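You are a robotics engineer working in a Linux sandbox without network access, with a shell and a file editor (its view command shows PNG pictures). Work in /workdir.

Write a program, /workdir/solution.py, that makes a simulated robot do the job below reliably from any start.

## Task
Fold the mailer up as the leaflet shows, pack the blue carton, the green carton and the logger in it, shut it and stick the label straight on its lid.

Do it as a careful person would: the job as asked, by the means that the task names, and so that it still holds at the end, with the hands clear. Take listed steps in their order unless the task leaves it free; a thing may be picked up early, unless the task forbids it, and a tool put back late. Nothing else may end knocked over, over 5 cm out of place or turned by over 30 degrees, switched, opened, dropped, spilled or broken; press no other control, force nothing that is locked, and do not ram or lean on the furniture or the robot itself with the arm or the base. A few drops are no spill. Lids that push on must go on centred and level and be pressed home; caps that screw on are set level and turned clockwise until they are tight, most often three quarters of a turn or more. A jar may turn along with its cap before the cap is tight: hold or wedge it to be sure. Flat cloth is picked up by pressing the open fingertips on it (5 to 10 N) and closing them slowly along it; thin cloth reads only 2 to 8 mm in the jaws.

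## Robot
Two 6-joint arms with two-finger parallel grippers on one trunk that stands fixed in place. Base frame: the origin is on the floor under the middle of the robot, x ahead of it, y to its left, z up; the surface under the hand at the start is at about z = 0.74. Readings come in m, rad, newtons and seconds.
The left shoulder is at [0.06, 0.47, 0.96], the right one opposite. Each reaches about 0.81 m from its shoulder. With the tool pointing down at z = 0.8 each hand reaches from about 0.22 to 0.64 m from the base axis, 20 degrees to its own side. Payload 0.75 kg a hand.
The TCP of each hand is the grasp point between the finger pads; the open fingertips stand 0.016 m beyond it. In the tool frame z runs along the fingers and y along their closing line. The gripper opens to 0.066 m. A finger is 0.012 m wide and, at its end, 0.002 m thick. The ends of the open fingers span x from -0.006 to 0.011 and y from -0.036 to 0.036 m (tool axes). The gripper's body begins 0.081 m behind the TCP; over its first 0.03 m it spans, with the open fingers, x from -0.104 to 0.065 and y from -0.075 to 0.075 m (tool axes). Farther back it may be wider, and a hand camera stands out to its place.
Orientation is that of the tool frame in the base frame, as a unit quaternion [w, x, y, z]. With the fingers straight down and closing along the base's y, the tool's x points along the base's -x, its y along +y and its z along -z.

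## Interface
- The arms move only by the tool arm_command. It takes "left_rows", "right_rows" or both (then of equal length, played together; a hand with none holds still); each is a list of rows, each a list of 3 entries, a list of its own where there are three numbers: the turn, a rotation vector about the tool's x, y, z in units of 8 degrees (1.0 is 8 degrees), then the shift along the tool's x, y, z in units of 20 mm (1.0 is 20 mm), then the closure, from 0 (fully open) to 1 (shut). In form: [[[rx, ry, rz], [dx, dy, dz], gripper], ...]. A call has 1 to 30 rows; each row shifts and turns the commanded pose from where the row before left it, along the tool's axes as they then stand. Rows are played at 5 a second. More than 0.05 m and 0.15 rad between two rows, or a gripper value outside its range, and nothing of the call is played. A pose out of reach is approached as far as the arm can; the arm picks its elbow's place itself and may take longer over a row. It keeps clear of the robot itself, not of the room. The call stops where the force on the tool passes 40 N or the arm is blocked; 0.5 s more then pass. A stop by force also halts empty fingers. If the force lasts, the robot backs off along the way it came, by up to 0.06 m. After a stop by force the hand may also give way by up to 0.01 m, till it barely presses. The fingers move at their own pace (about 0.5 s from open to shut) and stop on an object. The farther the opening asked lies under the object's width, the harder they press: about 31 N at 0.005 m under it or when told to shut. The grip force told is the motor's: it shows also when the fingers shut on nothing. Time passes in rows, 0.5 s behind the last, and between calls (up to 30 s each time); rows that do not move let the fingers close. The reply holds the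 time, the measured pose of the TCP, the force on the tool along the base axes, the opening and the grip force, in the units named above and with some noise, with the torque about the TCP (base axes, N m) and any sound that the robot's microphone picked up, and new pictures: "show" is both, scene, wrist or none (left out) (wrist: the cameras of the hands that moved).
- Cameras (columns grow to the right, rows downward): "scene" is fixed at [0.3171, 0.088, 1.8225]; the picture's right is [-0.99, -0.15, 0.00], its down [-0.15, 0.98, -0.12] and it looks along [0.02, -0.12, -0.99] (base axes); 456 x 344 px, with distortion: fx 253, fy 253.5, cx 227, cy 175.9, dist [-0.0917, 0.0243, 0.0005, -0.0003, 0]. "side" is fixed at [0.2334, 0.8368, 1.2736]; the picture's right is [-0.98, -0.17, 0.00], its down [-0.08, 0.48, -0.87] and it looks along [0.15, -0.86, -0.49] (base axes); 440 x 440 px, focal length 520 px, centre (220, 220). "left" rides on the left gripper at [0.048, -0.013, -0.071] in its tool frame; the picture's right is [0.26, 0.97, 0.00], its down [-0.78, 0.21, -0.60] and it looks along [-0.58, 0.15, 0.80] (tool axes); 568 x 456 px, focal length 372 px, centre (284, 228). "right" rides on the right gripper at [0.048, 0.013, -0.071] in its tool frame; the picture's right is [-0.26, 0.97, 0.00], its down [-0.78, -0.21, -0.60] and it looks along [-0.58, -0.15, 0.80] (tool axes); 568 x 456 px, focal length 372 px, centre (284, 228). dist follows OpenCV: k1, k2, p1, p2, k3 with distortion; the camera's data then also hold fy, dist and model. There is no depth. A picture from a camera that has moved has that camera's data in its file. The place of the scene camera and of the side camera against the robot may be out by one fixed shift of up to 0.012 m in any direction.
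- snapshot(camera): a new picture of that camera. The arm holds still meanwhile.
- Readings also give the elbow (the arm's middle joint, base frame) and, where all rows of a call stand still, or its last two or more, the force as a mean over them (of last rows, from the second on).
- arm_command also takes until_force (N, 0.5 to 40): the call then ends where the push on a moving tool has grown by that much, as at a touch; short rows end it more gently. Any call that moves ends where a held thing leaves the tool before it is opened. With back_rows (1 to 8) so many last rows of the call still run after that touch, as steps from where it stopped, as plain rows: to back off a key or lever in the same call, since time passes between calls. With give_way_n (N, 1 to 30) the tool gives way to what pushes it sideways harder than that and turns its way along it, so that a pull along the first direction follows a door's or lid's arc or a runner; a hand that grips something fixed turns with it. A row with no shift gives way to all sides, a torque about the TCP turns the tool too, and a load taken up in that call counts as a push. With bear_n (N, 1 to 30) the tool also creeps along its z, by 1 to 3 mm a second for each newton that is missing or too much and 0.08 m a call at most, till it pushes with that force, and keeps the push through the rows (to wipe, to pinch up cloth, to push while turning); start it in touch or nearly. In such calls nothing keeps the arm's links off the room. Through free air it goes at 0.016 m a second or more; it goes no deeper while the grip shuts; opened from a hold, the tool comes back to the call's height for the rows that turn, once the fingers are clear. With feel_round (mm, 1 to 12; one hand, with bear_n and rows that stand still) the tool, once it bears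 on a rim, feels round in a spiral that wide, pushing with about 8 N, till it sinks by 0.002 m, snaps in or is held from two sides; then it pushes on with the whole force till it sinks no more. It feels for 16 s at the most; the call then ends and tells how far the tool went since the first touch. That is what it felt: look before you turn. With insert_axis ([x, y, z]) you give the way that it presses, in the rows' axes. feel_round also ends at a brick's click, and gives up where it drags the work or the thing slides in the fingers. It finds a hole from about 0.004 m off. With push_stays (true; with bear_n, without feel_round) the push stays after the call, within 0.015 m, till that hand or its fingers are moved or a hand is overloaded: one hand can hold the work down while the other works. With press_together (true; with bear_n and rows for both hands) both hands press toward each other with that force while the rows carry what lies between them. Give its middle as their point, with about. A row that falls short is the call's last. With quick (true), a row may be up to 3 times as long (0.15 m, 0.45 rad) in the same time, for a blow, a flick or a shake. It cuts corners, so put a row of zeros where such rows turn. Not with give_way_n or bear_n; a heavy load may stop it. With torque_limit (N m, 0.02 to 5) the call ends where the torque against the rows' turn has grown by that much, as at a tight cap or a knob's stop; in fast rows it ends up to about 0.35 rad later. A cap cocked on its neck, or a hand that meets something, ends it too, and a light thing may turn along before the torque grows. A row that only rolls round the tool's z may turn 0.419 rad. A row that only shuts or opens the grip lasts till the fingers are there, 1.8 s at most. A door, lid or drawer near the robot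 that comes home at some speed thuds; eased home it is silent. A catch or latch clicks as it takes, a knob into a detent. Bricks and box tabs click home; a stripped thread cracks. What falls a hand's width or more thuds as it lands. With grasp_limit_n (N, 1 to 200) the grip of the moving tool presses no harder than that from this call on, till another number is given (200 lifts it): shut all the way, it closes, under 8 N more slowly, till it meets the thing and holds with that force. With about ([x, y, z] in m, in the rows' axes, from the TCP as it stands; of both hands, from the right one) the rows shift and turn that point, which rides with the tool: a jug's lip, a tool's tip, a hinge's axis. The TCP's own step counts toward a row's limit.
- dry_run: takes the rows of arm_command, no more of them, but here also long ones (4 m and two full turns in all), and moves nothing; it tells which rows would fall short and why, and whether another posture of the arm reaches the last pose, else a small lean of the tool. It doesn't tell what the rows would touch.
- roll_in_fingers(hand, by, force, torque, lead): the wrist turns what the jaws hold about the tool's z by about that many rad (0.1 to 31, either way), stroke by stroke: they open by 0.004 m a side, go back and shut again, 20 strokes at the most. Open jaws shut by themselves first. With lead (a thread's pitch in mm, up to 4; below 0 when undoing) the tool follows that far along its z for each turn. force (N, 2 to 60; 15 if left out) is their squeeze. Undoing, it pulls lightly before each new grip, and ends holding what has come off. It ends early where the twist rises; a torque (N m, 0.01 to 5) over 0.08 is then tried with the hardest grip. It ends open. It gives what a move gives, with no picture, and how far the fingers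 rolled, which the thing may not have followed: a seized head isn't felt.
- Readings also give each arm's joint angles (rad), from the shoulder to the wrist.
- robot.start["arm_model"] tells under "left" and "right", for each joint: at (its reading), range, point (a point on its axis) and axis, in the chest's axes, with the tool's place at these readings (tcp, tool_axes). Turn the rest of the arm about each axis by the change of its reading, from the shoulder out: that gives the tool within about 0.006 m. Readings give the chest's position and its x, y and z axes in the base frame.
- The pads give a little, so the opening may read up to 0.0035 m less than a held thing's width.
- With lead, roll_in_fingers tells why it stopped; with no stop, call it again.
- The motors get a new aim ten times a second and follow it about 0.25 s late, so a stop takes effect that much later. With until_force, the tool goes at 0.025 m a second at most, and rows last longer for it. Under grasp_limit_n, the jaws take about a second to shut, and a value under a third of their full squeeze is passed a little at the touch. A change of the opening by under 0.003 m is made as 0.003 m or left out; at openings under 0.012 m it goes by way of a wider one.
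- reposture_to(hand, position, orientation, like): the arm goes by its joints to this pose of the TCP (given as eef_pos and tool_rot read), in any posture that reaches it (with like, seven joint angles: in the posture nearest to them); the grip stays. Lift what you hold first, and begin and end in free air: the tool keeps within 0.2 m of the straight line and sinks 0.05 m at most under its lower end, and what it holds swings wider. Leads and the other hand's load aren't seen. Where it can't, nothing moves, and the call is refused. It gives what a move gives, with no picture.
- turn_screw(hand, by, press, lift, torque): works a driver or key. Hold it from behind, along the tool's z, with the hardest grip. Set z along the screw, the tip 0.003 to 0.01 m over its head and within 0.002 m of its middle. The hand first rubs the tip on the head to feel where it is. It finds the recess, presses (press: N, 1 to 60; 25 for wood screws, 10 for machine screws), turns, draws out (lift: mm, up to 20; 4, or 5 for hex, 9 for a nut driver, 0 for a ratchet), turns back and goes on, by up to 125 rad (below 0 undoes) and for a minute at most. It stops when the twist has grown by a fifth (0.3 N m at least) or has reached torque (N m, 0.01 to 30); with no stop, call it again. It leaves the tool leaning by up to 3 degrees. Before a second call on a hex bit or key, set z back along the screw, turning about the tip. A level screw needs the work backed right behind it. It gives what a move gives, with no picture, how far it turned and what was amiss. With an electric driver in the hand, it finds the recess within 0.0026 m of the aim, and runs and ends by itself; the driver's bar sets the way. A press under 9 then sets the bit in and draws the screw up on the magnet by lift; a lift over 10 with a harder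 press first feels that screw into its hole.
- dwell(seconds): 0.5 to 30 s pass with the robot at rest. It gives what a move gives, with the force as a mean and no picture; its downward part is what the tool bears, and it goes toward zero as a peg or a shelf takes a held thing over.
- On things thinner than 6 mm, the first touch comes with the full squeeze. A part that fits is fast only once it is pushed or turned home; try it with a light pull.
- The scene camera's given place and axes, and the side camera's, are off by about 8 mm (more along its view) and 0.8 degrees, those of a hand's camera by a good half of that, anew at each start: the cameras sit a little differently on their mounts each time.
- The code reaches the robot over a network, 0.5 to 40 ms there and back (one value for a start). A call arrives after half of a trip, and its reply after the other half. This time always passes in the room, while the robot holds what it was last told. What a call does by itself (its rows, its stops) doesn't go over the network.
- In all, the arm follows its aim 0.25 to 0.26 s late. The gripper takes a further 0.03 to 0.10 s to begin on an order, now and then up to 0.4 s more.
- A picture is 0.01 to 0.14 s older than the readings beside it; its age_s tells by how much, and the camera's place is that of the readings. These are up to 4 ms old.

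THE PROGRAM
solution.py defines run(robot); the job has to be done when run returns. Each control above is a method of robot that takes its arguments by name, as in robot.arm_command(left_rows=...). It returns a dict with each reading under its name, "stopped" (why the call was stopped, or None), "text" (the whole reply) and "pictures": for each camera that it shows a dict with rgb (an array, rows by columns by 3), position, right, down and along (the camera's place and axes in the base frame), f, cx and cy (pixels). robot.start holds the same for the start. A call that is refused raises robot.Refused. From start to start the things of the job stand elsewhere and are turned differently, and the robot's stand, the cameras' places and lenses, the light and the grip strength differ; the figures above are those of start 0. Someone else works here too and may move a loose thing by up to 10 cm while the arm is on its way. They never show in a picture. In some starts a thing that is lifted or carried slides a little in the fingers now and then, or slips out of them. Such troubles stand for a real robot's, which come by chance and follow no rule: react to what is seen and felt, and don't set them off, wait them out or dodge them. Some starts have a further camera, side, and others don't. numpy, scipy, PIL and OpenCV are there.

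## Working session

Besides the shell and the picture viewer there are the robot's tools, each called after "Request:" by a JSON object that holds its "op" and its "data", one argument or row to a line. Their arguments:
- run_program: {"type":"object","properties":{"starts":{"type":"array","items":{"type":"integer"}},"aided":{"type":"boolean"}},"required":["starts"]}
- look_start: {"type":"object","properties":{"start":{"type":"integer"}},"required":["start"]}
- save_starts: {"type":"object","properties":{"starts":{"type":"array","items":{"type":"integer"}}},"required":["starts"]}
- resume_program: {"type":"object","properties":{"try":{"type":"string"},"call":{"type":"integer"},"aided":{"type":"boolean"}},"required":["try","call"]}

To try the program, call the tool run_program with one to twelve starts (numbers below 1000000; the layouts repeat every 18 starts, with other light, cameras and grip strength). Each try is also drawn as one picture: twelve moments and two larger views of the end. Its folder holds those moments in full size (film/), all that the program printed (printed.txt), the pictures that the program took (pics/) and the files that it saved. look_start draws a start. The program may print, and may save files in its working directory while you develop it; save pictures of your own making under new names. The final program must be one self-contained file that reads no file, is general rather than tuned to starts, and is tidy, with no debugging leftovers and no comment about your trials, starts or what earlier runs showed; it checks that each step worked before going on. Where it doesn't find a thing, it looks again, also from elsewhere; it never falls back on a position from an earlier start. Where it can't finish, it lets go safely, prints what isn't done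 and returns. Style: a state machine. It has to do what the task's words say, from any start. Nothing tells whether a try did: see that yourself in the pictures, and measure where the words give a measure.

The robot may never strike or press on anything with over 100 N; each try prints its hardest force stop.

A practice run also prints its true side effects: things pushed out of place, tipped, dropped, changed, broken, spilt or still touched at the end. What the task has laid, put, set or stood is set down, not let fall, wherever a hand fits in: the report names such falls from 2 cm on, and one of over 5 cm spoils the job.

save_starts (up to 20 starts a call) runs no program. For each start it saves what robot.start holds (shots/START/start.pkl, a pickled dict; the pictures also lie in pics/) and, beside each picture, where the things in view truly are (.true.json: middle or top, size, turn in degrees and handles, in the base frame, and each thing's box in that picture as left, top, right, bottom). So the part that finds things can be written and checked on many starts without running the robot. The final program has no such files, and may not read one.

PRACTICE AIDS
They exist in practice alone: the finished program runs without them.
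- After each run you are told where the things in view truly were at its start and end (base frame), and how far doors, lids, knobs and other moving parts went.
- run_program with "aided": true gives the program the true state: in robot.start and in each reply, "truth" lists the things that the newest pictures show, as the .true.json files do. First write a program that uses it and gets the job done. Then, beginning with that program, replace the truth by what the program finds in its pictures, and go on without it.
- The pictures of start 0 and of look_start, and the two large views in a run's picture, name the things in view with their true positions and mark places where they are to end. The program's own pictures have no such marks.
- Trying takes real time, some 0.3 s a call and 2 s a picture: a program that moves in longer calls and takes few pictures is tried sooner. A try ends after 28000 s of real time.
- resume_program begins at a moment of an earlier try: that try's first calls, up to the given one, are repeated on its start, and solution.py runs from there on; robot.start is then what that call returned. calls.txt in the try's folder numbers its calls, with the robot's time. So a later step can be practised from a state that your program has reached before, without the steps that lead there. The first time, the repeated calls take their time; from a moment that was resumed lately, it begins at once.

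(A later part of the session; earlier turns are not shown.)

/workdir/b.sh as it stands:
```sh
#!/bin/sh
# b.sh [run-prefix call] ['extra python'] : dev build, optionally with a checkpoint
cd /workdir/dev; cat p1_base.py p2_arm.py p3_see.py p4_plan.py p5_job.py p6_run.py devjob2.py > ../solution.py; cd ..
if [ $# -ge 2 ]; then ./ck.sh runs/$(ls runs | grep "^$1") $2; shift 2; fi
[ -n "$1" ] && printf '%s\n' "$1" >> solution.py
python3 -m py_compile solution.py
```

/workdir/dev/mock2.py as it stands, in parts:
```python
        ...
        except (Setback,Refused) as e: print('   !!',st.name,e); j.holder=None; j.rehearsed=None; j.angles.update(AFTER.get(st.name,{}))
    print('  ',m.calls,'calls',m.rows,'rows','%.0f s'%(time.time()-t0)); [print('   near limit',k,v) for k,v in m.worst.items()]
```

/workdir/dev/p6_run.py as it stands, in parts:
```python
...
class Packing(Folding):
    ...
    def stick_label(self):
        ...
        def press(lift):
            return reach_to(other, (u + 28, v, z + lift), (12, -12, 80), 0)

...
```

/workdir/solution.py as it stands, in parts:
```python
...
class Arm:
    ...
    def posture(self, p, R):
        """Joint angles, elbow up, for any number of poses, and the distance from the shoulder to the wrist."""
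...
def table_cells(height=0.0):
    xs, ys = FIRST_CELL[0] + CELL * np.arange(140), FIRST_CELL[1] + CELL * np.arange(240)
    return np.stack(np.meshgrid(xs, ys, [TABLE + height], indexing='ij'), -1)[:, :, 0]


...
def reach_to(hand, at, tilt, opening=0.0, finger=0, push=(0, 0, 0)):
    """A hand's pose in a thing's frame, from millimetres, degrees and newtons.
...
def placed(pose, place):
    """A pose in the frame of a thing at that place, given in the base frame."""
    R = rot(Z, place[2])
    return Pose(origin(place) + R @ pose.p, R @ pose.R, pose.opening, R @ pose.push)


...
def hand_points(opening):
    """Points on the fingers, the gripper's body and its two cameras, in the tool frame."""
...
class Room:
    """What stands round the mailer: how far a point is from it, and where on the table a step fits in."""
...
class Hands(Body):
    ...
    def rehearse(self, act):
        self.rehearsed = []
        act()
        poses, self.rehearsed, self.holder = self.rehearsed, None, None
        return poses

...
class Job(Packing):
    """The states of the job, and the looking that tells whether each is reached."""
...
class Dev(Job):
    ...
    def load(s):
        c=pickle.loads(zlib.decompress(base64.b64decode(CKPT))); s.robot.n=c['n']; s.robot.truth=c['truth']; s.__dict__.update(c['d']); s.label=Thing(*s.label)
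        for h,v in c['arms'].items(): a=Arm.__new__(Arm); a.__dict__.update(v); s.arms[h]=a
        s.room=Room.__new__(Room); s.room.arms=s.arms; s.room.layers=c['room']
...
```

```bash
cd /workdir; cat > /tmp/t.py <<'EOF'
import runpy,pickle,numpy as np,glob,json
G=runpy.run_path('/workdir/solution.py'); globals().update({k:v for k,v in G.items() if not k.startswith('__')})
class R_: pass
r=R_(); r.start=pickle.load(open('/workdir/shots/17/start.pkl','rb')); j=Job(r); cells=table_cells(); j.room=Room(j.arms,cells[...,0]>0.9,np.zeros(3))
poses=j.rehearse(j.stick_label); Rr=[p for h,p in poses if h=='right'][-4:]
def dense(w):
    g=lambda xs,ys,zs: np.stack(np.meshgrid(xs,ys,zs),-1).reshape(-1,3)/1000
    L=np.linspace
    return np.vstack([hand_points(w),g(L(-35,20,4),L(-75,75,11),L(-81,-135,4)),g(L(40,65,2),L(-28,28,4),L(-71,-111,3)),g(L(-108,-60,3),L(-25,25,3),L(-84,-135,3))])
PR=np.vstack([dense(p.opening)@p.R.T+p.p for p in Rr]); out=[]
for o in (10,20,30,40,50):
  for b in (0,-10,-20,-30):
    for sp in (0,20,40,60,90):
        p=reach_to('left',(30,-20,58),(o,b,sp),0); PL=dense(0)@p.R.T+p.p; d=np.linalg.norm(PL[:,None]-PR,axis=2).min()
        P=placed(p,np.array([0.40,0.05,0])); q,s=j.arms['left'].posture(P.p,P.R); out.append((round(d*1000),o,b,sp,round(s*1000),round(q[4],2)))
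for x in sorted([o for o in out if o[4]<560 and o[5]>0.5])[::-1][:10]: print(x)
EOF
python3 /tmp/t.py
```

```text
(44, 50, -20, 0, 530, np.float64(1.15))
(42, 50, -20, 60, 530, np.float64(1.15))
(41, 50, -20, 90, 529, np.float64(1.14))
(41, 50, -20, 20, 530, np.float64(1.15))
(40, 50, -20, 40, 530, np.float64(1.15))
(40, 40, -20, 20, 543, np.float64(1.17))
(39, 40, -20, 60, 543, np.float64(1.17))
(39, 40, -20, 0, 543, np.float64(1.17))
(38, 40, -20, 40, 543, np.float64(1.17))
(36, 40, -20, 90, 542, np.float64(1.17))
```

```bash
cd /workdir; sed -i 's/(12, -12, 80), 0)/(42, -18, 60), 0)/' dev/p6_run.py; ./b.sh; python3 dev/mock2.py 17 | sed 's/ [sd]:[a-z ]*\[/[/g; s/  */ /g; s/near limit//'; df -h /workdir | tail -1
```

```text
start 17 [340. 48. 0.]
[37 5 0][ 37 5 -20][33 7 20][33 8 10][42 4 0][45 4 10][45 -2 0][41 10 10][41 10 0][35 0 0][39 12 0][40 7 0] 385 calls 3931 rows 23 s
/dev/vda        252G  2.3G   79G   3% /
```

Request:
{"op": "run_program", "data": {
  "starts": [0,1,3,5,8,9,10,12],
  "aided": true
}}

```text
start 0: the program ran to its end; ended at 213 s after 127 calls; force stops 3, the hardest at 40 N; side effects: none; picture: runs/068_start0/film.png
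truly, at the start (base frame, m): mailer middle [0.334, -0.028, 0.741], turned -114.0 degrees; blue carton middle [0.273, 0.338, 0.763], turned 86.0 degrees; mailer inside top [0.338, -0.03, 0.743], turned -114.0 degrees; green carton middle [0.348, 0.332, 0.758], turned 86.0 degrees; logger middle [0.419, 0.327, 0.757], turned 86.0 degrees; label middle [0.395, -0.325, 0.815], turned -70.0 degrees; mailer front wall middle [0.26, 0.005, 0.741], turned to 0.0 degrees (shut 90.0, open 0.0); mailer right outer wall middle [0.283, -0.141, 0.741], turned to -0.0 degrees (shut 90.0, open 0.0); mailer right front ear middle [0.213, -0.102, 0.741], turned to -0.0 degrees (shut 90.0, open 0.0); mailer right wall top middle [0.271, -0.169, 0.741], turned to 0.0 degrees (shut 90.0, open 0.0); mailer back wall middle [0.408, -0.062, 0.741], turned to -0.0 degrees (shut 90.0, open 0.0); mailer left front ear middle [0.308, 0.11, 0.741], turned to -0.0 degrees (shut 90.0, open 0.0); mailer right back ear middle [0.36, -0.167, 0.741], turned to 0.0 degrees (shut 90.0, open 0.0); mailer right inner wall middle [0.258, -0.197, 0.741], turned to 0.0 degrees (shut 90.0, open 0.0); mailer left inner wall middle [0.409, 0.14, 0.741], turned to 0.0 degrees (shut 90.0, open 0.0); mailer left wall top middle [0.397, 0.112, 0.741], turned to 0.0 degrees (shut 90.0, open 0.0)
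truly, at the end (base frame, m): mailer middle [0.365, 0.002, 0.742], turned -89.0 degrees; blue carton middle [0.273, 0.338, 0.763], turned 86.0 degrees; mailer inside top [0.369, 0.002, 0.743], turned -89.0 degrees; green carton middle [0.348, 0.332, 0.758], turned 86.0 degrees; logger middle [0.419, 0.327, 0.757], turned 86.0 degrees; label middle [0.395, -0.325, 0.815], turned -70.0 degrees; mailer right inner wall middle [0.368, -0.181, 0.749], turned to 14.5 degrees (shut 90.0, open 0.0); mailer left inner wall middle [0.362, 0.186, 0.75], turned to 15.1 degrees (shut 90.0, open 0.0); mailer right wall top middle [0.368, -0.152, 0.742], turned to 0.5 degrees (shut 90.0, open 0.0); mailer right front ear middle [0.287, -0.115, 0.742], turned to 0.3 degrees (shut 90.0, open 0.0); mailer left wall top middle [0.362, 0.157, 0.742], turned to 0.3 degrees (shut 90.0, open 0.0); mailer left front ear middle [0.283, 0.117, 0.742], turned to 0.3 degrees (shut 90.0, open 0.0); mailer right outer wall middle [0.367, -0.121, 0.742], turned to 0.2 degrees (shut 90.0, open 0.0); mailer left outer wall middle [0.363, 0.126, 0.742], turned to 0.5 degrees (shut 90.0, open 0.0); label feeder middle [0.431, -0.312, 0.777], turned -70.0 degrees; sample board middle [0.348, 0.332, 0.744], turned 86.0 degrees
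truly, parts that move: mailer front wall turns from 90 (shut) to 0 (open) degrees: 0 at the start, -1 to 0.2 on the way, -0.6 at the end; mailer right outer wall turns from 90 (shut) to 0 (open) degrees: -0 at the start, -0.2 to 0.5 on the way, 0.2 at the end; mailer right front ear turns from 90 (shut) to 0 (open) degrees: -0 at the start, -0 to 0.3 on the way, 0.3 at the end; mailer right wall top turns from 90 (shut) to 0 (open) degrees: 0 at the start, 0 to 6.6 on the way, 0.5 at the end; mailer back wall turns from 90 (shut) to 0 (open) degrees: -0 at the start, -0.1 to 0.1 on the way, 0.1 at the end; mailer left front ear turns from 90 (shut) to 0 (open) degrees: -0 at the start, -0 to 0.3 on the way, 0.3 at the end; mailer right back ear turns from 90 (shut) to 0 (open) degrees: 0 at the start, 0 to 1 on the way, 1 at the end; mailer right inner wall turns from 90 (shut) to 0 (open) degrees: 0 at the start, 0 to 35.1 on the way, 14.5 at the end
<run_path>.Trouble: pry the front wall

calls 127 real 227 s

start 1: the program ran to its end; ended at 181 s after 104 calls; force stops 0; side effects: none; picture: runs/068_start1/film.png
truly, at the start (base frame, m): mailer middle [0.327, 0.029, 0.741], turned -128.0 degrees; blue carton middle [0.304, 0.342, 0.763], turned 98.0 degrees; mailer inside top [0.33, 0.026, 0.743], turned -128.0 degrees; green carton middle [0.378, 0.353, 0.758], turned 98.0 degrees; logger middle [0.449, 0.364, 0.757], turned 98.0 degrees; label middle [0.306, -0.38, 0.815], turned -72.0 degrees; sample board middle [0.378, 0.353, 0.744], turned 98.0 degrees; mailer back wall middle [0.391, -0.022, 0.741], turned to -0.0 degrees (shut 90.0, open 0.0); mailer right back ear middle [0.317, -0.112, 0.741], turned to 0.0 degrees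 (shut 90.0, open 0.0); mailer right outer wall middle [0.25, -0.068, 0.741], turned to -0.0 degrees (shut 90.0, open 0.0); mailer lid middle [0.453, -0.072, 0.741], turned to -0.0 degrees (shut 90.0, open 0.0); mailer right lid wing middle [0.389, -0.154, 0.741], turned to 0.0 degrees (shut 90.0, open 0.0); mailer right wall top middle [0.231, -0.092, 0.741], turned to 0.0 degrees (shut 90.0, open 0.0); mailer front wall middle [0.263, 0.079, 0.741], turned to 0.0 degrees (shut 90.0, open 0.0); mailer left inner wall middle [0.442, 0.173, 0.741], turned to 0.0 degrees (shut 90.0, open 0.0); mailer right inner wall middle [0.212, -0.116, 0.741], turned to 0.0 degrees (shut 90.0, open 0.0)
truly, at the end (base frame, m): mailer middle [0.338, 0.046, 0.742], turned -104.0 degrees; blue carton middle [0.304, 0.342, 0.763], turned 98.0 degrees; mailer inside top [0.342, 0.045, 0.743], turned -104.0 degrees; green carton middle [0.378, 0.353, 0.758], turned 98.0 degrees; logger middle [0.449, 0.364, 0.757], turned 98.0 degrees; label middle [0.306, -0.38, 0.815], turned -72.0 degrees; mailer left front ear middle [0.289, 0.178, 0.742], turned to 0.0 degrees (shut 90.0, open 0.0); mailer right inner wall middle [0.294, -0.133, 0.742], turned to 0.5 degrees (shut 90.0, open 0.0); mailer left inner wall middle [0.383, 0.224, 0.749], turned to 14.9 degrees (shut 90.0, open 0.0); mailer right wall top middle [0.301, -0.104, 0.742], turned to -0.6 degrees (shut 90.0, open 0.0); mailer left wall top middle [0.376, 0.195, 0.742], turned to 0.1 degrees (shut 90.0, open 0.0); mailer left outer wall middle [0.369, 0.166, 0.742], turned to -0.0 degrees (shut 90.0, open 0.0); mailer right outer wall middle [0.308, -0.074, 0.742], turned to 0.0 degrees (shut 90.0, open 0.0); mailer right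 front ear middle [0.232, -0.047, 0.742], turned to 0.0 degrees (shut 90.0, open 0.0); sample board middle [0.378, 0.353, 0.744], turned 98.0 degrees; mailer front wall middle [0.26, 0.066, 0.742], turned to 0.1 degrees (shut 90.0, open 0.0)
truly, parts that move: mailer back wall turns from 90 (shut) to 0 (open) degrees: -0 at the start, -0 to 0.1 on the way, -0 at the end; mailer right back ear turns from 90 (shut) to 0 (open) degrees: 0 at the start, 0 to 0.1 on the way, 0.1 at the end; mailer right outer wall turns from 90 (shut) to 0 (open) degrees: -0 at the start, -0.1 to 0.1 on the way, 0 at the end; mailer lid turns from 90 (shut) to 0 (open) degrees: -0 at the start, -0 to -0 on the way, 0 at the end; mailer right lid wing turns from 90 (shut) to 0 (open) degrees: 0 at the start, 0 to 0.1 on the way, 0.1 at the end; mailer right wall top turns from 90 (shut) to 0 (open) degrees: 0 at the start, -0.9 to 0.7 on the way, -0.6 at the end; mailer front wall turns from 90 (shut) to 0 (open) degrees: 0 at the start, 0 to 0.2 on the way, 0.1 at the end; mailer left inner wall turns from 90 (shut) to 0 (open) degrees: 0 at the start, 0 to 35.3 on the way, 14.9 at the end
<run_path>.Trouble: pry the right side flap

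calls 104 real 188 s

start 3: the program ran to its end; ended at 1415 s after 824 calls; force stops 3, the hardest at 42 N; side effects: none; picture: runs/068_start3/film.png
truly, at the start (base frame, m): mailer middle [0.365, -0.015, 0.741], turned -117.0 degrees; blue carton middle [0.33, 0.344, 0.763], turned 72.0 degrees; mailer inside top [0.368, -0.016, 0.743], turned -117.0 degrees; green carton middle [0.401, 0.32, 0.758], turned 72.0 degrees; logger middle [0.469, 0.298, 0.757], turned 72.0 degrees; label middle [0.451, -0.387, 0.815], turned -75.0 degrees; mailer front wall middle [0.292, 0.022, 0.741], turned to 0.0 degrees (shut 90.0, open 0.0); mailer right front ear middle [0.241, -0.083, 0.741], turned to -0.0 degrees (shut 90.0, open 0.0); mailer left front ear middle [0.345, 0.125, 0.741], turned to -0.0 degrees (shut 90.0, open 0.0); mailer right outer wall middle [0.31, -0.125, 0.741], turned to -0.0 degrees (shut 90.0, open 0.0); mailer right wall top middle [0.296, -0.153, 0.741], turned to 0.0 degrees (shut 90.0, open 0.0); mailer left wall top middle [0.434, 0.124, 0.741], turned to 0.0 degrees (shut 90.0, open 0.0); mailer left outer wall middle [0.42, 0.096, 0.741], turned to -0.0 degrees (shut 90.0, open 0.0); mailer left inner wall middle [0.447, 0.151, 0.741], turned to 0.0 degrees (shut 90.0, open 0.0); mailer right inner wall middle [0.282, -0.18, 0.741], turned to 0.0 degrees (shut 90.0, open 0.0); mailer back wall middle [0.438, -0.051, 0.741], turned to -0.0 degrees (shut 90.0, open 0.0)
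truly, at the end (base frame, m): mailer middle [0.415, -0.01, 0.741], turned -97.0 degrees; blue carton middle [0.422, 0.026, 0.758], turned -8.0 degrees; mailer inside top [0.419, -0.011, 0.743], turned -97.0 degrees; green carton middle [0.415, -0.022, 0.753], turned -8.0 degrees; logger middle [0.413, -0.072, 0.752], turned -1.0 degrees; label middle [0.307, -0.053, 0.74], turned -97.0 degrees; mailer right wall top middle [0.404, -0.102, 0.797], turned to 88.6 degrees (shut 90.0, open 0.0); mailer left wall top middle [0.426, 0.082, 0.797], turned to 79.9 degrees (shut 90.0, open 0.0); mailer right front ear middle [0.374, -0.098, 0.768], turned to 89.5 degrees (shut 90.0, open 0.0); mailer left front ear middle [0.396, 0.085, 0.768], turned to 89.5 degrees (shut 90.0, open 0.0); mailer right lid wing middle [0.406, -0.094, 0.775], turned to 88.8 degrees (shut 90.0, open 0.0); mailer right outer wall middle [0.404, -0.105, 0.769], turned to 89.5 degrees (shut 90.0, open 0.0); mailer right inner wall middle [0.405, -0.098, 0.77], turned to 90.8 degrees (shut 90.0, open 0.0); mailer left lid wing middle [0.426, 0.074, 0.775], turned to 88.9 degrees (shut 90.0, open 0.0); mailer left outer wall middle [0.427, 0.085, 0.769], turned to 89.6 degrees (shut 90.0, open 0.0); mailer left inner wall middle [0.426, 0.078, 0.771], turned to 99.2 degrees (shut 90.0, open 0.0)
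truly, parts that move: mailer front wall turns from 90 (shut) to 0 (open) degrees: 0 at the start, 0 to 127.2 on the way, 89.5 at the end; mailer right front ear turns from 90 (shut) to 0 (open) degrees: -0 at the start, -0 to 138 on the way, 89.5 at the end; mailer left front ear turns from 90 (shut) to 0 (open) degrees: -0 at the start, -0 to 138 on the way, 89.5 at the end; mailer right outer wall turns from 90 (shut) to 0 (open) degrees: -0 at the start, -0.2 to 90.5 on the way, 89.5 at the end; mailer right wall top turns from 90 (shut) to 0 (open) degrees: 0 at the start, 0 to 98.5 on the way, 88.6 at the end; mailer left wall top turns from 90 (shut) to 0 (open) degrees: 0 at the start, -5 to 93.4 on the way, 79.9 at the end; mailer left outer wall turns from 90 (shut) to 0 (open) degrees: -0 at the start, -1.6 to 90.5 on the way, 89.6 at the end; mailer left inner wall turns from 90 (shut) to 0 (open) degrees: 0 at the start, 0 to 112.1 on the way, 99.2 at the end
<run_path>.Trouble: stick the label on

calls 824 real 1865 s

start 5: the program ran to its end; ended at 217 s after 128 calls; force stops 2, the hardest at 40 N; side effects: none; picture: runs/068_start5/film.png
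truly, at the start (base frame, m): mailer middle [0.283, 0.015, 0.741], turned -90.0 degrees; blue carton middle [0.377, 0.322, 0.763], turned -94.0 degrees; mailer inside top [0.287, 0.015, 0.743], turned -90.0 degrees; green carton middle [0.303, 0.328, 0.758], turned -94.0 degrees; logger middle [0.231, 0.334, 0.757], turned -94.0 degrees; label middle [0.35, -0.379, 0.815], turned -61.0 degrees; mailer right back ear middle [0.363, -0.101, 0.741], turned to 0.0 degrees (shut 90.0, open 0.0); mailer back wall middle [0.364, 0.015, 0.741], turned to -0.0 degrees (shut 90.0, open 0.0); mailer right outer wall middle [0.283, -0.109, 0.741], turned to -0.0 degrees (shut 90.0, open 0.0); mailer right lid wing middle [0.445, -0.089, 0.741], turned to 0.0 degrees (shut 90.0, open 0.0); mailer right wall top middle [0.283, -0.14, 0.741], turned to 0.0 degrees (shut 90.0, open 0.0); mailer lid middle [0.444, 0.016, 0.741], turned to -0.0 degrees (shut 90.0, open 0.0); mailer right inner wall middle [0.284, -0.17, 0.741], turned to 0.0 degrees (shut 90.0, open 0.0); mailer right front ear middle [0.203, -0.102, 0.741], turned to -0.0 degrees (shut 90.0, open 0.0); mailer front wall middle [0.201, 0.014, 0.741], turned to 0.0 degrees (shut 90.0, open 0.0); sample board middle [0.303, 0.328, 0.744], turned -94.0 degrees
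truly, at the end (base frame, m): mailer middle [0.387, 0.008, 0.742], turned -90.0 degrees; blue carton middle [0.377, 0.322, 0.763], turned -94.0 degrees; mailer inside top [0.391, 0.008, 0.743], turned -90.0 degrees; green carton middle [0.303, 0.328, 0.758], turned -94.0 degrees; logger middle [0.231, 0.334, 0.757], turned -94.0 degrees; label middle [0.35, -0.379, 0.815], turned -61.0 degrees; mailer right inner wall middle [0.388, -0.176, 0.749], turned to 14.7 degrees (shut 90.0, open 0.0); mailer left inner wall middle [0.387, 0.192, 0.748], turned to 13.5 degrees (shut 90.0, open 0.0); mailer right wall top middle [0.388, -0.147, 0.742], turned to 0.4 degrees (shut 90.0, open 0.0); mailer right front ear middle [0.308, -0.109, 0.742], turned to 0.4 degrees (shut 90.0, open 0.0); mailer left wall top middle [0.387, 0.162, 0.742], turned to 0.3 degrees (shut 90.0, open 0.0); mailer right outer wall middle [0.388, -0.116, 0.742], turned to 0.2 degrees (shut 90.0, open 0.0); mailer left front ear middle [0.307, 0.123, 0.742], turned to 0.1 degrees (shut 90.0, open 0.0); sample board middle [0.303, 0.328, 0.744], turned -94.0 degrees; mailer left outer wall middle [0.387, 0.131, 0.742], turned to 0.2 degrees (shut 90.0, open 0.0); label feeder middle [0.383, -0.361, 0.777], turned -61.0 degrees
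truly, parts that move: mailer right back ear turns from 90 (shut) to 0 (open) degrees: 0 at the start, 0 to 0.2 on the way, 0.2 at the end; mailer back wall turns from 90 (shut) to 0 (open) degrees: -0 at the start, -0.1 to 0.1 on the way, -0.1 at the end; mailer right outer wall turns from 90 (shut) to 0 (open) degrees: -0 at the start, -0.2 to 0.6 on the way, 0.2 at the end; mailer right lid wing turns from 90 (shut) to 0 (open) degrees: 0 at the start, 0 to 0.3 on the way, 0.3 at the end; mailer right wall top turns from 90 (shut) to 0 (open) degrees: 0 at the start, 0 to 6.3 on the way, 0.4 at the end; mailer lid turns from 90 (shut) to 0 (open) degrees: -0 at the start, -0 to 0.3 on the way, 0 at the end; mailer right inner wall turns from 90 (shut) to 0 (open) degrees: 0 at the start, 0 to 35.1 on the way, 14.7 at the end; mailer right front ear turns from 90 (shut) to 0 (open) degrees: -0 at the start, -0 to 0.4 on the way, 0.4 at the end
<run_path>.Trouble: pry the front wall

calls 128 real 233 s

start 8: the program ran to its end; ended at 213 s after 130 calls; force stops 0; side effects: none; picture: runs/068_start8/film.png
truly, at the start (base frame, m): mailer middle [0.273, 0.053, 0.741], turned -121.0 degrees; blue carton middle [0.412, 0.4, 0.763], turned -69.0 degrees; mailer inside top [0.277, 0.051, 0.743], turned -121.0 degrees; green carton middle [0.342, 0.373, 0.758], turned -69.0 degrees; logger middle [0.275, 0.347, 0.757], turned -69.0 degrees; label middle [0.293, -0.31, 0.815], turned -89.0 degrees; sample board middle [0.342, 0.373, 0.744], turned -69.0 degrees; mailer left inner wall middle [0.369, 0.211, 0.741], turned to 0.0 degrees (shut 90.0, open 0.0); mailer left wall top middle [0.353, 0.185, 0.741], turned to 0.0 degrees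 (shut 90.0, open 0.0); mailer back wall middle [0.343, 0.01, 0.741], turned to -0.0 degrees (shut 90.0, open 0.0); mailer left front ear middle [0.265, 0.193, 0.741], turned to -0.0 degrees (shut 90.0, open 0.0); mailer right outer wall middle [0.209, -0.053, 0.741], turned to -0.0 degrees (shut 90.0, open 0.0); mailer front wall middle [0.204, 0.095, 0.741], turned to 0.0 degrees (shut 90.0, open 0.0); mailer right back ear middle [0.282, -0.088, 0.741], turned to 0.0 degrees (shut 90.0, open 0.0); mailer left outer wall middle [0.337, 0.158, 0.741], turned to -0.0 degrees (shut 90.0, open 0.0); mailer right wall top middle [0.193, -0.079, 0.741], turned to 0.0 degrees (shut 90.0, open 0.0)
truly, at the end (base frame, m): mailer middle [0.367, 0.027, 0.742], turned -101.0 degrees; blue carton middle [0.412, 0.4, 0.763], turned -69.0 degrees; mailer inside top [0.371, 0.026, 0.743], turned -101.0 degrees; green carton middle [0.342, 0.373, 0.758], turned -69.0 degrees; logger middle [0.275, 0.347, 0.757], turned -69.0 degrees; label middle [0.293, -0.31, 0.815], turned -89.0 degrees; mailer left front ear middle [0.311, 0.156, 0.742], turned to 0.1 degrees (shut 90.0, open 0.0); mailer left inner wall middle [0.402, 0.207, 0.749], turned to 15.8 degrees (shut 90.0, open 0.0); mailer right inner wall middle [0.333, -0.154, 0.749], turned to 14.9 degrees (shut 90.0, open 0.0); mailer left wall top middle [0.396, 0.178, 0.742], turned to 0.1 degrees (shut 90.0, open 0.0); mailer left outer wall middle [0.391, 0.148, 0.742], turned to 0.1 degrees (shut 90.0, open 0.0); label feeder middle [0.331, -0.309, 0.777], turned -89.0 degrees; mailer right wall top middle [0.338, -0.125, 0.742], turned to 0.3 degrees (shut 90.0, open 0.0); mailer right front ear middle [0.267, -0.072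, 0.742], turned to 0.6 degrees (shut 90.0, open 0.0); mailer right outer wall middle [0.344, -0.095, 0.742], turned to 0.1 degrees (shut 90.0, open 0.0); sample board middle [0.342, 0.373, 0.744], turned -69.0 degrees
truly, parts that move: mailer left inner wall turns from 90 (shut) to 0 (open) degrees: 0 at the start, 0 to 37.2 on the way, 15.8 at the end; mailer left wall top turns from 90 (shut) to 0 (open) degrees: 0 at the start, 0 to 6 on the way, 0.1 at the end; mailer back wall turns from 90 (shut) to 0 (open) degrees: -0 at the start, -0.1 to 0.1 on the way, -0 at the end; mailer left front ear turns from 90 (shut) to 0 (open) degrees: -0 at the start, -0 to 0.1 on the way, 0.1 at the end; mailer right outer wall turns from 90 (shut) to 0 (open) degrees: -0 at the start, -0.2 to 0.4 on the way, 0.1 at the end; mailer front wall turns from 90 (shut) to 0 (open) degrees: 0 at the start, 0 to 2 on the way, 0 at the end; mailer right back ear turns from 90 (shut) to 0 (open) degrees: 0 at the start, 0 to 0.5 on the way, 0.5 at the end; mailer left outer wall turns from 90 (shut) to 0 (open) degrees: -0 at the start, -0.2 to 0.2 on the way, 0.1 at the end
<run_path>.Trouble: pry the front wall

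calls 130 real 235 s

start 9: the program ran to its end; ended at 126 s after 78 calls; force stops 0; side effects: none; picture: runs/068_start9/film.png
truly, at the start (base frame, m): mailer middle [0.372, 0.025, 0.741], turned -102.0 degrees; blue carton middle [0.514, 0.404, 0.763], turned -105.0 degrees; mailer inside top [0.376, 0.024, 0.743], turned -102.0 degrees; green carton middle [0.442, 0.423, 0.758], turned -105.0 degrees; logger middle [0.372, 0.442, 0.757], turned -105.0 degrees; label middle [0.361, -0.253, 0.815], turned -118.0 degrees; mailer front wall middle [0.293, 0.042, 0.741], turned to 0.0 degrees (shut 90.0, open 0.0); sample board middle [0.442, 0.423, 0.744], turned -105.0 degrees; mailer right front ear middle [0.27, -0.072, 0.741], turned to -0.0 degrees (shut 90.0, open 0.0); mailer left inner wall middle [0.411, 0.206, 0.741], turned to 0.0 degrees (shut 90.0, open 0.0); mailer right outer wall middle [0.347, -0.096, 0.741], turned to -0.0 degrees (shut 90.0, open 0.0); mailer left wall top middle [0.405, 0.176, 0.741], turned to 0.0 degrees (shut 90.0, open 0.0); mailer right wall top middle [0.34, -0.126, 0.741], turned to 0.0 degrees (shut 90.0, open 0.0); mailer left outer wall middle [0.398, 0.146, 0.741], turned to -0.0 degrees (shut 90.0, open 0.0); mailer left front ear middle [0.318, 0.155, 0.741], turned to -0.0 degrees (shut 90.0, open 0.0); mailer back wall middle [0.452, 0.008, 0.741], turned to -0.0 degrees (shut 90.0, open 0.0)
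truly, at the end (base frame, m): mailer middle [0.376, 0.021, 0.742], turned -102.0 degrees; blue carton middle [0.514, 0.404, 0.763], turned -105.0 degrees; mailer inside top [0.38, 0.02, 0.743], turned -102.0 degrees; green carton middle [0.442, 0.423, 0.758], turned -105.0 degrees; logger middle [0.372, 0.442, 0.757], turned -105.0 degrees; label middle [0.361, -0.253, 0.815], turned -118.0 degrees; mailer right inner wall middle [0.339, -0.16, 0.742], turned to -0.0 degrees (shut 90.0, open 0.0); label feeder middle [0.395, -0.271, 0.777], turned -118.0 degrees; mailer right wall top middle [0.345, -0.13, 0.742], turned to -0.0 degrees (shut 90.0, open 0.0); mailer right outer wall middle [0.351, -0.1, 0.742], turned to 0.0 degrees (shut 90.0, open 0.0); mailer right front ear middle [0.274, -0.076, 0.742], turned to 0.0 degrees (shut 90.0, open 0.0); mailer left front ear middle [0.322, 0.151, 0.742], turned to -0.0 degrees (shut 90.0, open 0.0); mailer left inner wall middle [0.414, 0.202, 0.742], turned to 0.2 degrees (shut 90.0, open 0.0); mailer left wall top middle [0.408, 0.172, 0.742], turned to -0.2 degrees (shut 90.0, open 0.0); mailer left outer wall middle [0.402, 0.142, 0.742], turned to 0.0 degrees (shut 90.0, open 0.0); mailer right back ear middle [0.431, -0.109, 0.742], turned to 0.0 degrees (shut 90.0, open 0.0)
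truly, parts that move: mailer front wall turns from 90 (shut) to 0 (open) degrees: 0 at the start, 0 to 0 on the way, 0 at the end; mailer right front ear turns from 90 (shut) to 0 (open) degrees: -0 at the start, -0 to -0 on the way, 0 at the end; mailer left inner wall turns from 90 (shut) to 0 (open) degrees: 0 at the start, 0 to 1.6 on the way, 0.2 at the end; mailer right outer wall turns from 90 (shut) to 0 (open) degrees: -0 at the start, -0 to -0 on the way, 0 at the end; mailer left wall top turns from 90 (shut) to 0 (open) degrees: 0 at the start, -0.8 to 0.6 on the way, -0.2 at the end; mailer right wall top turns from 90 (shut) to 0 (open) degrees: 0 at the start, 0 to 0 on the way, -0 at the end; mailer left outer wall turns from 90 (shut) to 0 (open) degrees: -0 at the start, -0.1 to -0 on the way, 0 at the end; mailer left front ear turns from 90 (shut) to 0 (open) degrees: -0 at the start, -0 to -0 on the way, -0 at the end
<run_path>.Trouble: pry the left side flap

calls 78 real 157 s

start 10: the program ran to its end; ended at 154 s after 89 calls; force stops 0; side effects: none; picture: runs/068_start10/film.png
truly, at the start (base frame, m): mailer middle [0.258, 0.022, 0.741], turned -75.0 degrees; blue carton middle [0.256, 0.35, 0.763], turned 116.0 degrees; mailer inside top [0.262, 0.023, 0.743], turned -75.0 degrees; green carton middle [0.324, 0.382, 0.758], turned 116.0 degrees; logger middle [0.389, 0.413, 0.757], turned 116.0 degrees; label middle [0.335, -0.298, 0.815], turned -75.0 degrees; mailer back wall middle [0.337, 0.044, 0.741], turned to -0.0 degrees (shut 90.0, open 0.0); mailer right outer wall middle [0.29, -0.097, 0.741], turned to -0.0 degrees (shut 90.0, open 0.0); mailer right back ear middle [0.366, -0.069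, 0.741], turned to 0.0 degrees (shut 90.0, open 0.0); mailer front wall middle [0.18, 0.001, 0.741], turned to 0.0 degrees (shut 90.0, open 0.0); mailer right wall top middle [0.299, -0.127, 0.741], turned to 0.0 degrees (shut 90.0, open 0.0); mailer lid middle [0.414, 0.065, 0.741], turned to -0.0 degrees (shut 90.0, open 0.0); mailer right front ear middle [0.211, -0.111, 0.741], turned to -0.0 degrees (shut 90.0, open 0.0); mailer left outer wall middle [0.226, 0.142, 0.741], turned to -0.0 degrees (shut 90.0, open 0.0); mailer left back ear middle [0.305, 0.155, 0.741], turned to 0.0 degrees (shut 90.0, open 0.0); mailer right lid wing middle [0.442, -0.036, 0.741], turned to 0.0 degrees (shut 90.0, open 0.0)
truly, at the end (base frame, m): mailer middle [0.328, 0.004, 0.742], turned -89.0 degrees; blue carton middle [0.256, 0.35, 0.763], turned 116.0 degrees; mailer inside top [0.332, 0.004, 0.743], turned -89.0 degrees; green carton middle [0.324, 0.382, 0.758], turned 116.0 degrees; logger middle [0.389, 0.413, 0.757], turned 116.0 degrees; label middle [0.335, -0.298, 0.815], turned -75.0 degrees; mailer right inner wall middle [0.332, -0.181, 0.742], turned to -0.0 degrees (shut 90.0, open 0.0); mailer right front ear middle [0.25, -0.114, 0.742], turned to 0.0 degrees (shut 90.0, open 0.0); label feeder middle [0.372, -0.288, 0.777], turned -75.0 degrees; mailer right wall top middle [0.331, -0.15, 0.742], turned to 0.0 degrees (shut 90.0, open 0.0); mailer right outer wall middle [0.331, -0.12, 0.742], turned to 0.0 degrees (shut 90.0, open 0.0); mailer left inner wall middle [0.324, 0.188, 0.742], turned to 0.4 degrees (shut 90.0, open 0.0); mailer left wall top middle [0.325, 0.158, 0.742], turned to -0.3 degrees (shut 90.0, open 0.0); mailer left front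 ear middle [0.245, 0.118, 0.742], turned to 0.0 degrees (shut 90.0, open 0.0); mailer left outer wall middle [0.325, 0.127, 0.742], turned to -0.0 degrees (shut 90.0, open 0.0); mailer right back ear middle [0.411, -0.11, 0.742], turned to 0.2 degrees (shut 90.0, open 0.0)
truly, parts that move: mailer back wall turns from 90 (shut) to 0 (open) degrees: -0 at the start, -0.1 to -0 on the way, -0 at the end; mailer right outer wall turns from 90 (shut) to 0 (open) degrees: -0 at the start, -0 to -0 on the way, 0 at the end; mailer right back ear turns from 90 (shut) to 0 (open) degrees: 0 at the start, 0 to 0.2 on the way, 0.2 at the end; mailer front wall turns from 90 (shut) to 0 (open) degrees: 0 at the start, 0 to 0 on the way, 0 at the end; mailer right wall top turns from 90 (shut) to 0 (open) degrees: 0 at the start, 0 to 0 on the way, 0 at the end; mailer lid turns from 90 (shut) to 0 (open) degrees: -0 at the start, -0 to 0.1 on the way, 0 at the end; mailer right front ear turns from 90 (shut) to 0 (open) degrees: -0 at the start, -0 to -0 on the way, 0 at the end; mailer left outer wall turns from 90 (shut) to 0 (open) degrees: -0 at the start, -0.1 to 0.1 on the way, -0 at the end
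<run_path>.Trouble: pry the left side flap

calls 89 real 182 s

start 12: the program ran to its end; ended at 186 s after 104 calls; force stops 0; side effects: none; picture: runs/068_start12/film.png
truly, at the start (base frame, m): mailer middle [0.333, 0.111, 0.741], turned -89.0 degrees; blue carton middle [0.468, 0.421, 0.763], turned -97.0 degrees; mailer inside top [0.337, 0.111, 0.743], turned -89.0 degrees; green carton middle [0.394, 0.43, 0.758], turned -97.0 degrees; logger middle [0.322, 0.439, 0.757], turned -97.0 degrees; label middle [0.388, -0.255, 0.815], turned -101.0 degrees; mailer right front ear middle [0.255, -0.006, 0.741], turned to -0.0 degrees (shut 90.0, open 0.0); mailer right outer wall middle [0.335, -0.012, 0.741], turned to -0.0 degrees (shut 90.0, open 0.0); mailer right wall top middle [0.336, -0.043, 0.741], turned to 0.0 degrees (shut 90.0, open 0.0); mailer front wall middle [0.252, 0.11, 0.741], turned to -0.0 degrees (shut 90.0, open 0.0); mailer right inner wall middle [0.336, -0.073, 0.741], turned to 0.0 degrees (shut 90.0, open 0.0); mailer right back ear middle [0.415, -0.003, 0.741], turned to 0.0 degrees (shut 90.0, open 0.0); mailer back wall middle [0.415, 0.113, 0.741], turned to -0.0 degrees (shut 90.0, open 0.0); sample board middle [0.394, 0.43, 0.744], turned -97.0 degrees; mailer left front ear middle [0.251, 0.226, 0.741], turned to -0.0 degrees (shut 90.0, open 0.0); mailer right lid wing middle [0.497, 0.01, 0.741], turned to 0.0 degrees (shut 90.0, open 0.0)
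truly, at the end (base frame, m): mailer middle [0.335, 0.096, 0.742], turned -92.0 degrees; blue carton middle [0.468, 0.421, 0.763], turned -97.0 degrees; mailer inside top [0.339, 0.096, 0.743], turned -92.0 degrees; green carton middle [0.394, 0.43, 0.758], turned -97.0 degrees; logger middle [0.322, 0.439, 0.757], turned -97.0 degrees; label middle [0.388, -0.255, 0.815], turned -101.0 degrees; mailer left inner wall middle [0.34, 0.28, 0.749], turned to 14.2 degrees (shut 90.0, open 0.0); mailer left front ear middle [0.258, 0.215, 0.742], turned to 0.1 degrees (shut 90.0, open 0.0); mailer right inner wall middle [0.329, -0.088, 0.742], turned to 0.7 degrees (shut 90.0, open 0.0); mailer left wall top middle [0.339, 0.251, 0.742], turned to 0.9 degrees (shut 90.0, open 0.0); mailer right wall top middle [0.33, -0.058, 0.742], turned to -0.7 degrees (shut 90.0, open 0.0); mailer right front ear middle [0.251, -0.017, 0.742], turned to 0.0 degrees (shut 90.0, open 0.0); mailer left outer wall middle [0.338, 0.22, 0.742], turned to -0.0 degrees (shut 90.0, open 0.0); mailer right outer wall middle [0.331, -0.027, 0.742], turned to 0.1 degrees (shut 90.0, open 0.0); mailer left back ear middle [0.418, 0.21, 0.742], turned to 0.1 degrees (shut 90.0, open 0.0); mailer right back ear middle [0.411, -0.022, 0.742], turned to 0.3 degrees (shut 90.0, open 0.0)
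truly, parts that move: mailer right front ear turns from 90 (shut) to 0 (open) degrees: -0 at the start, -0 to -0 on the way, 0 at the end; mailer right outer wall turns from 90 (shut) to 0 (open) degrees: -0 at the start, -0.1 to 0.2 on the way, 0.1 at the end; mailer right wall top turns from 90 (shut) to 0 (open) degrees: 0 at the start, -0.9 to 0.7 on the way, -0.7 at the end; mailer front wall turns from 90 (shut) to 0 (open) degrees: -0 at the start, -0 to -0 on the way, 0 at the end; mailer right inner wall turns from 90 (shut) to 0 (open) degrees: 0 at the start, 0 to 2.5 on the way, 0.7 at the end; mailer right back ear turns from 90 (shut) to 0 (open) degrees: 0 at the start, 0 to 0.3 on the way, 0.3 at the end; mailer back wall turns from 90 (shut) to 0 (open) degrees: -0 at the start, -0.1 to -0 on the way, -0 at the end; mailer left front ear turns from 90 (shut) to 0 (open) degrees: -0 at the start, -0 to 0.1 on the way, 0.1 at the end
<run_path>.Trouble: pry the right side flap

calls 104 real 215 s
```

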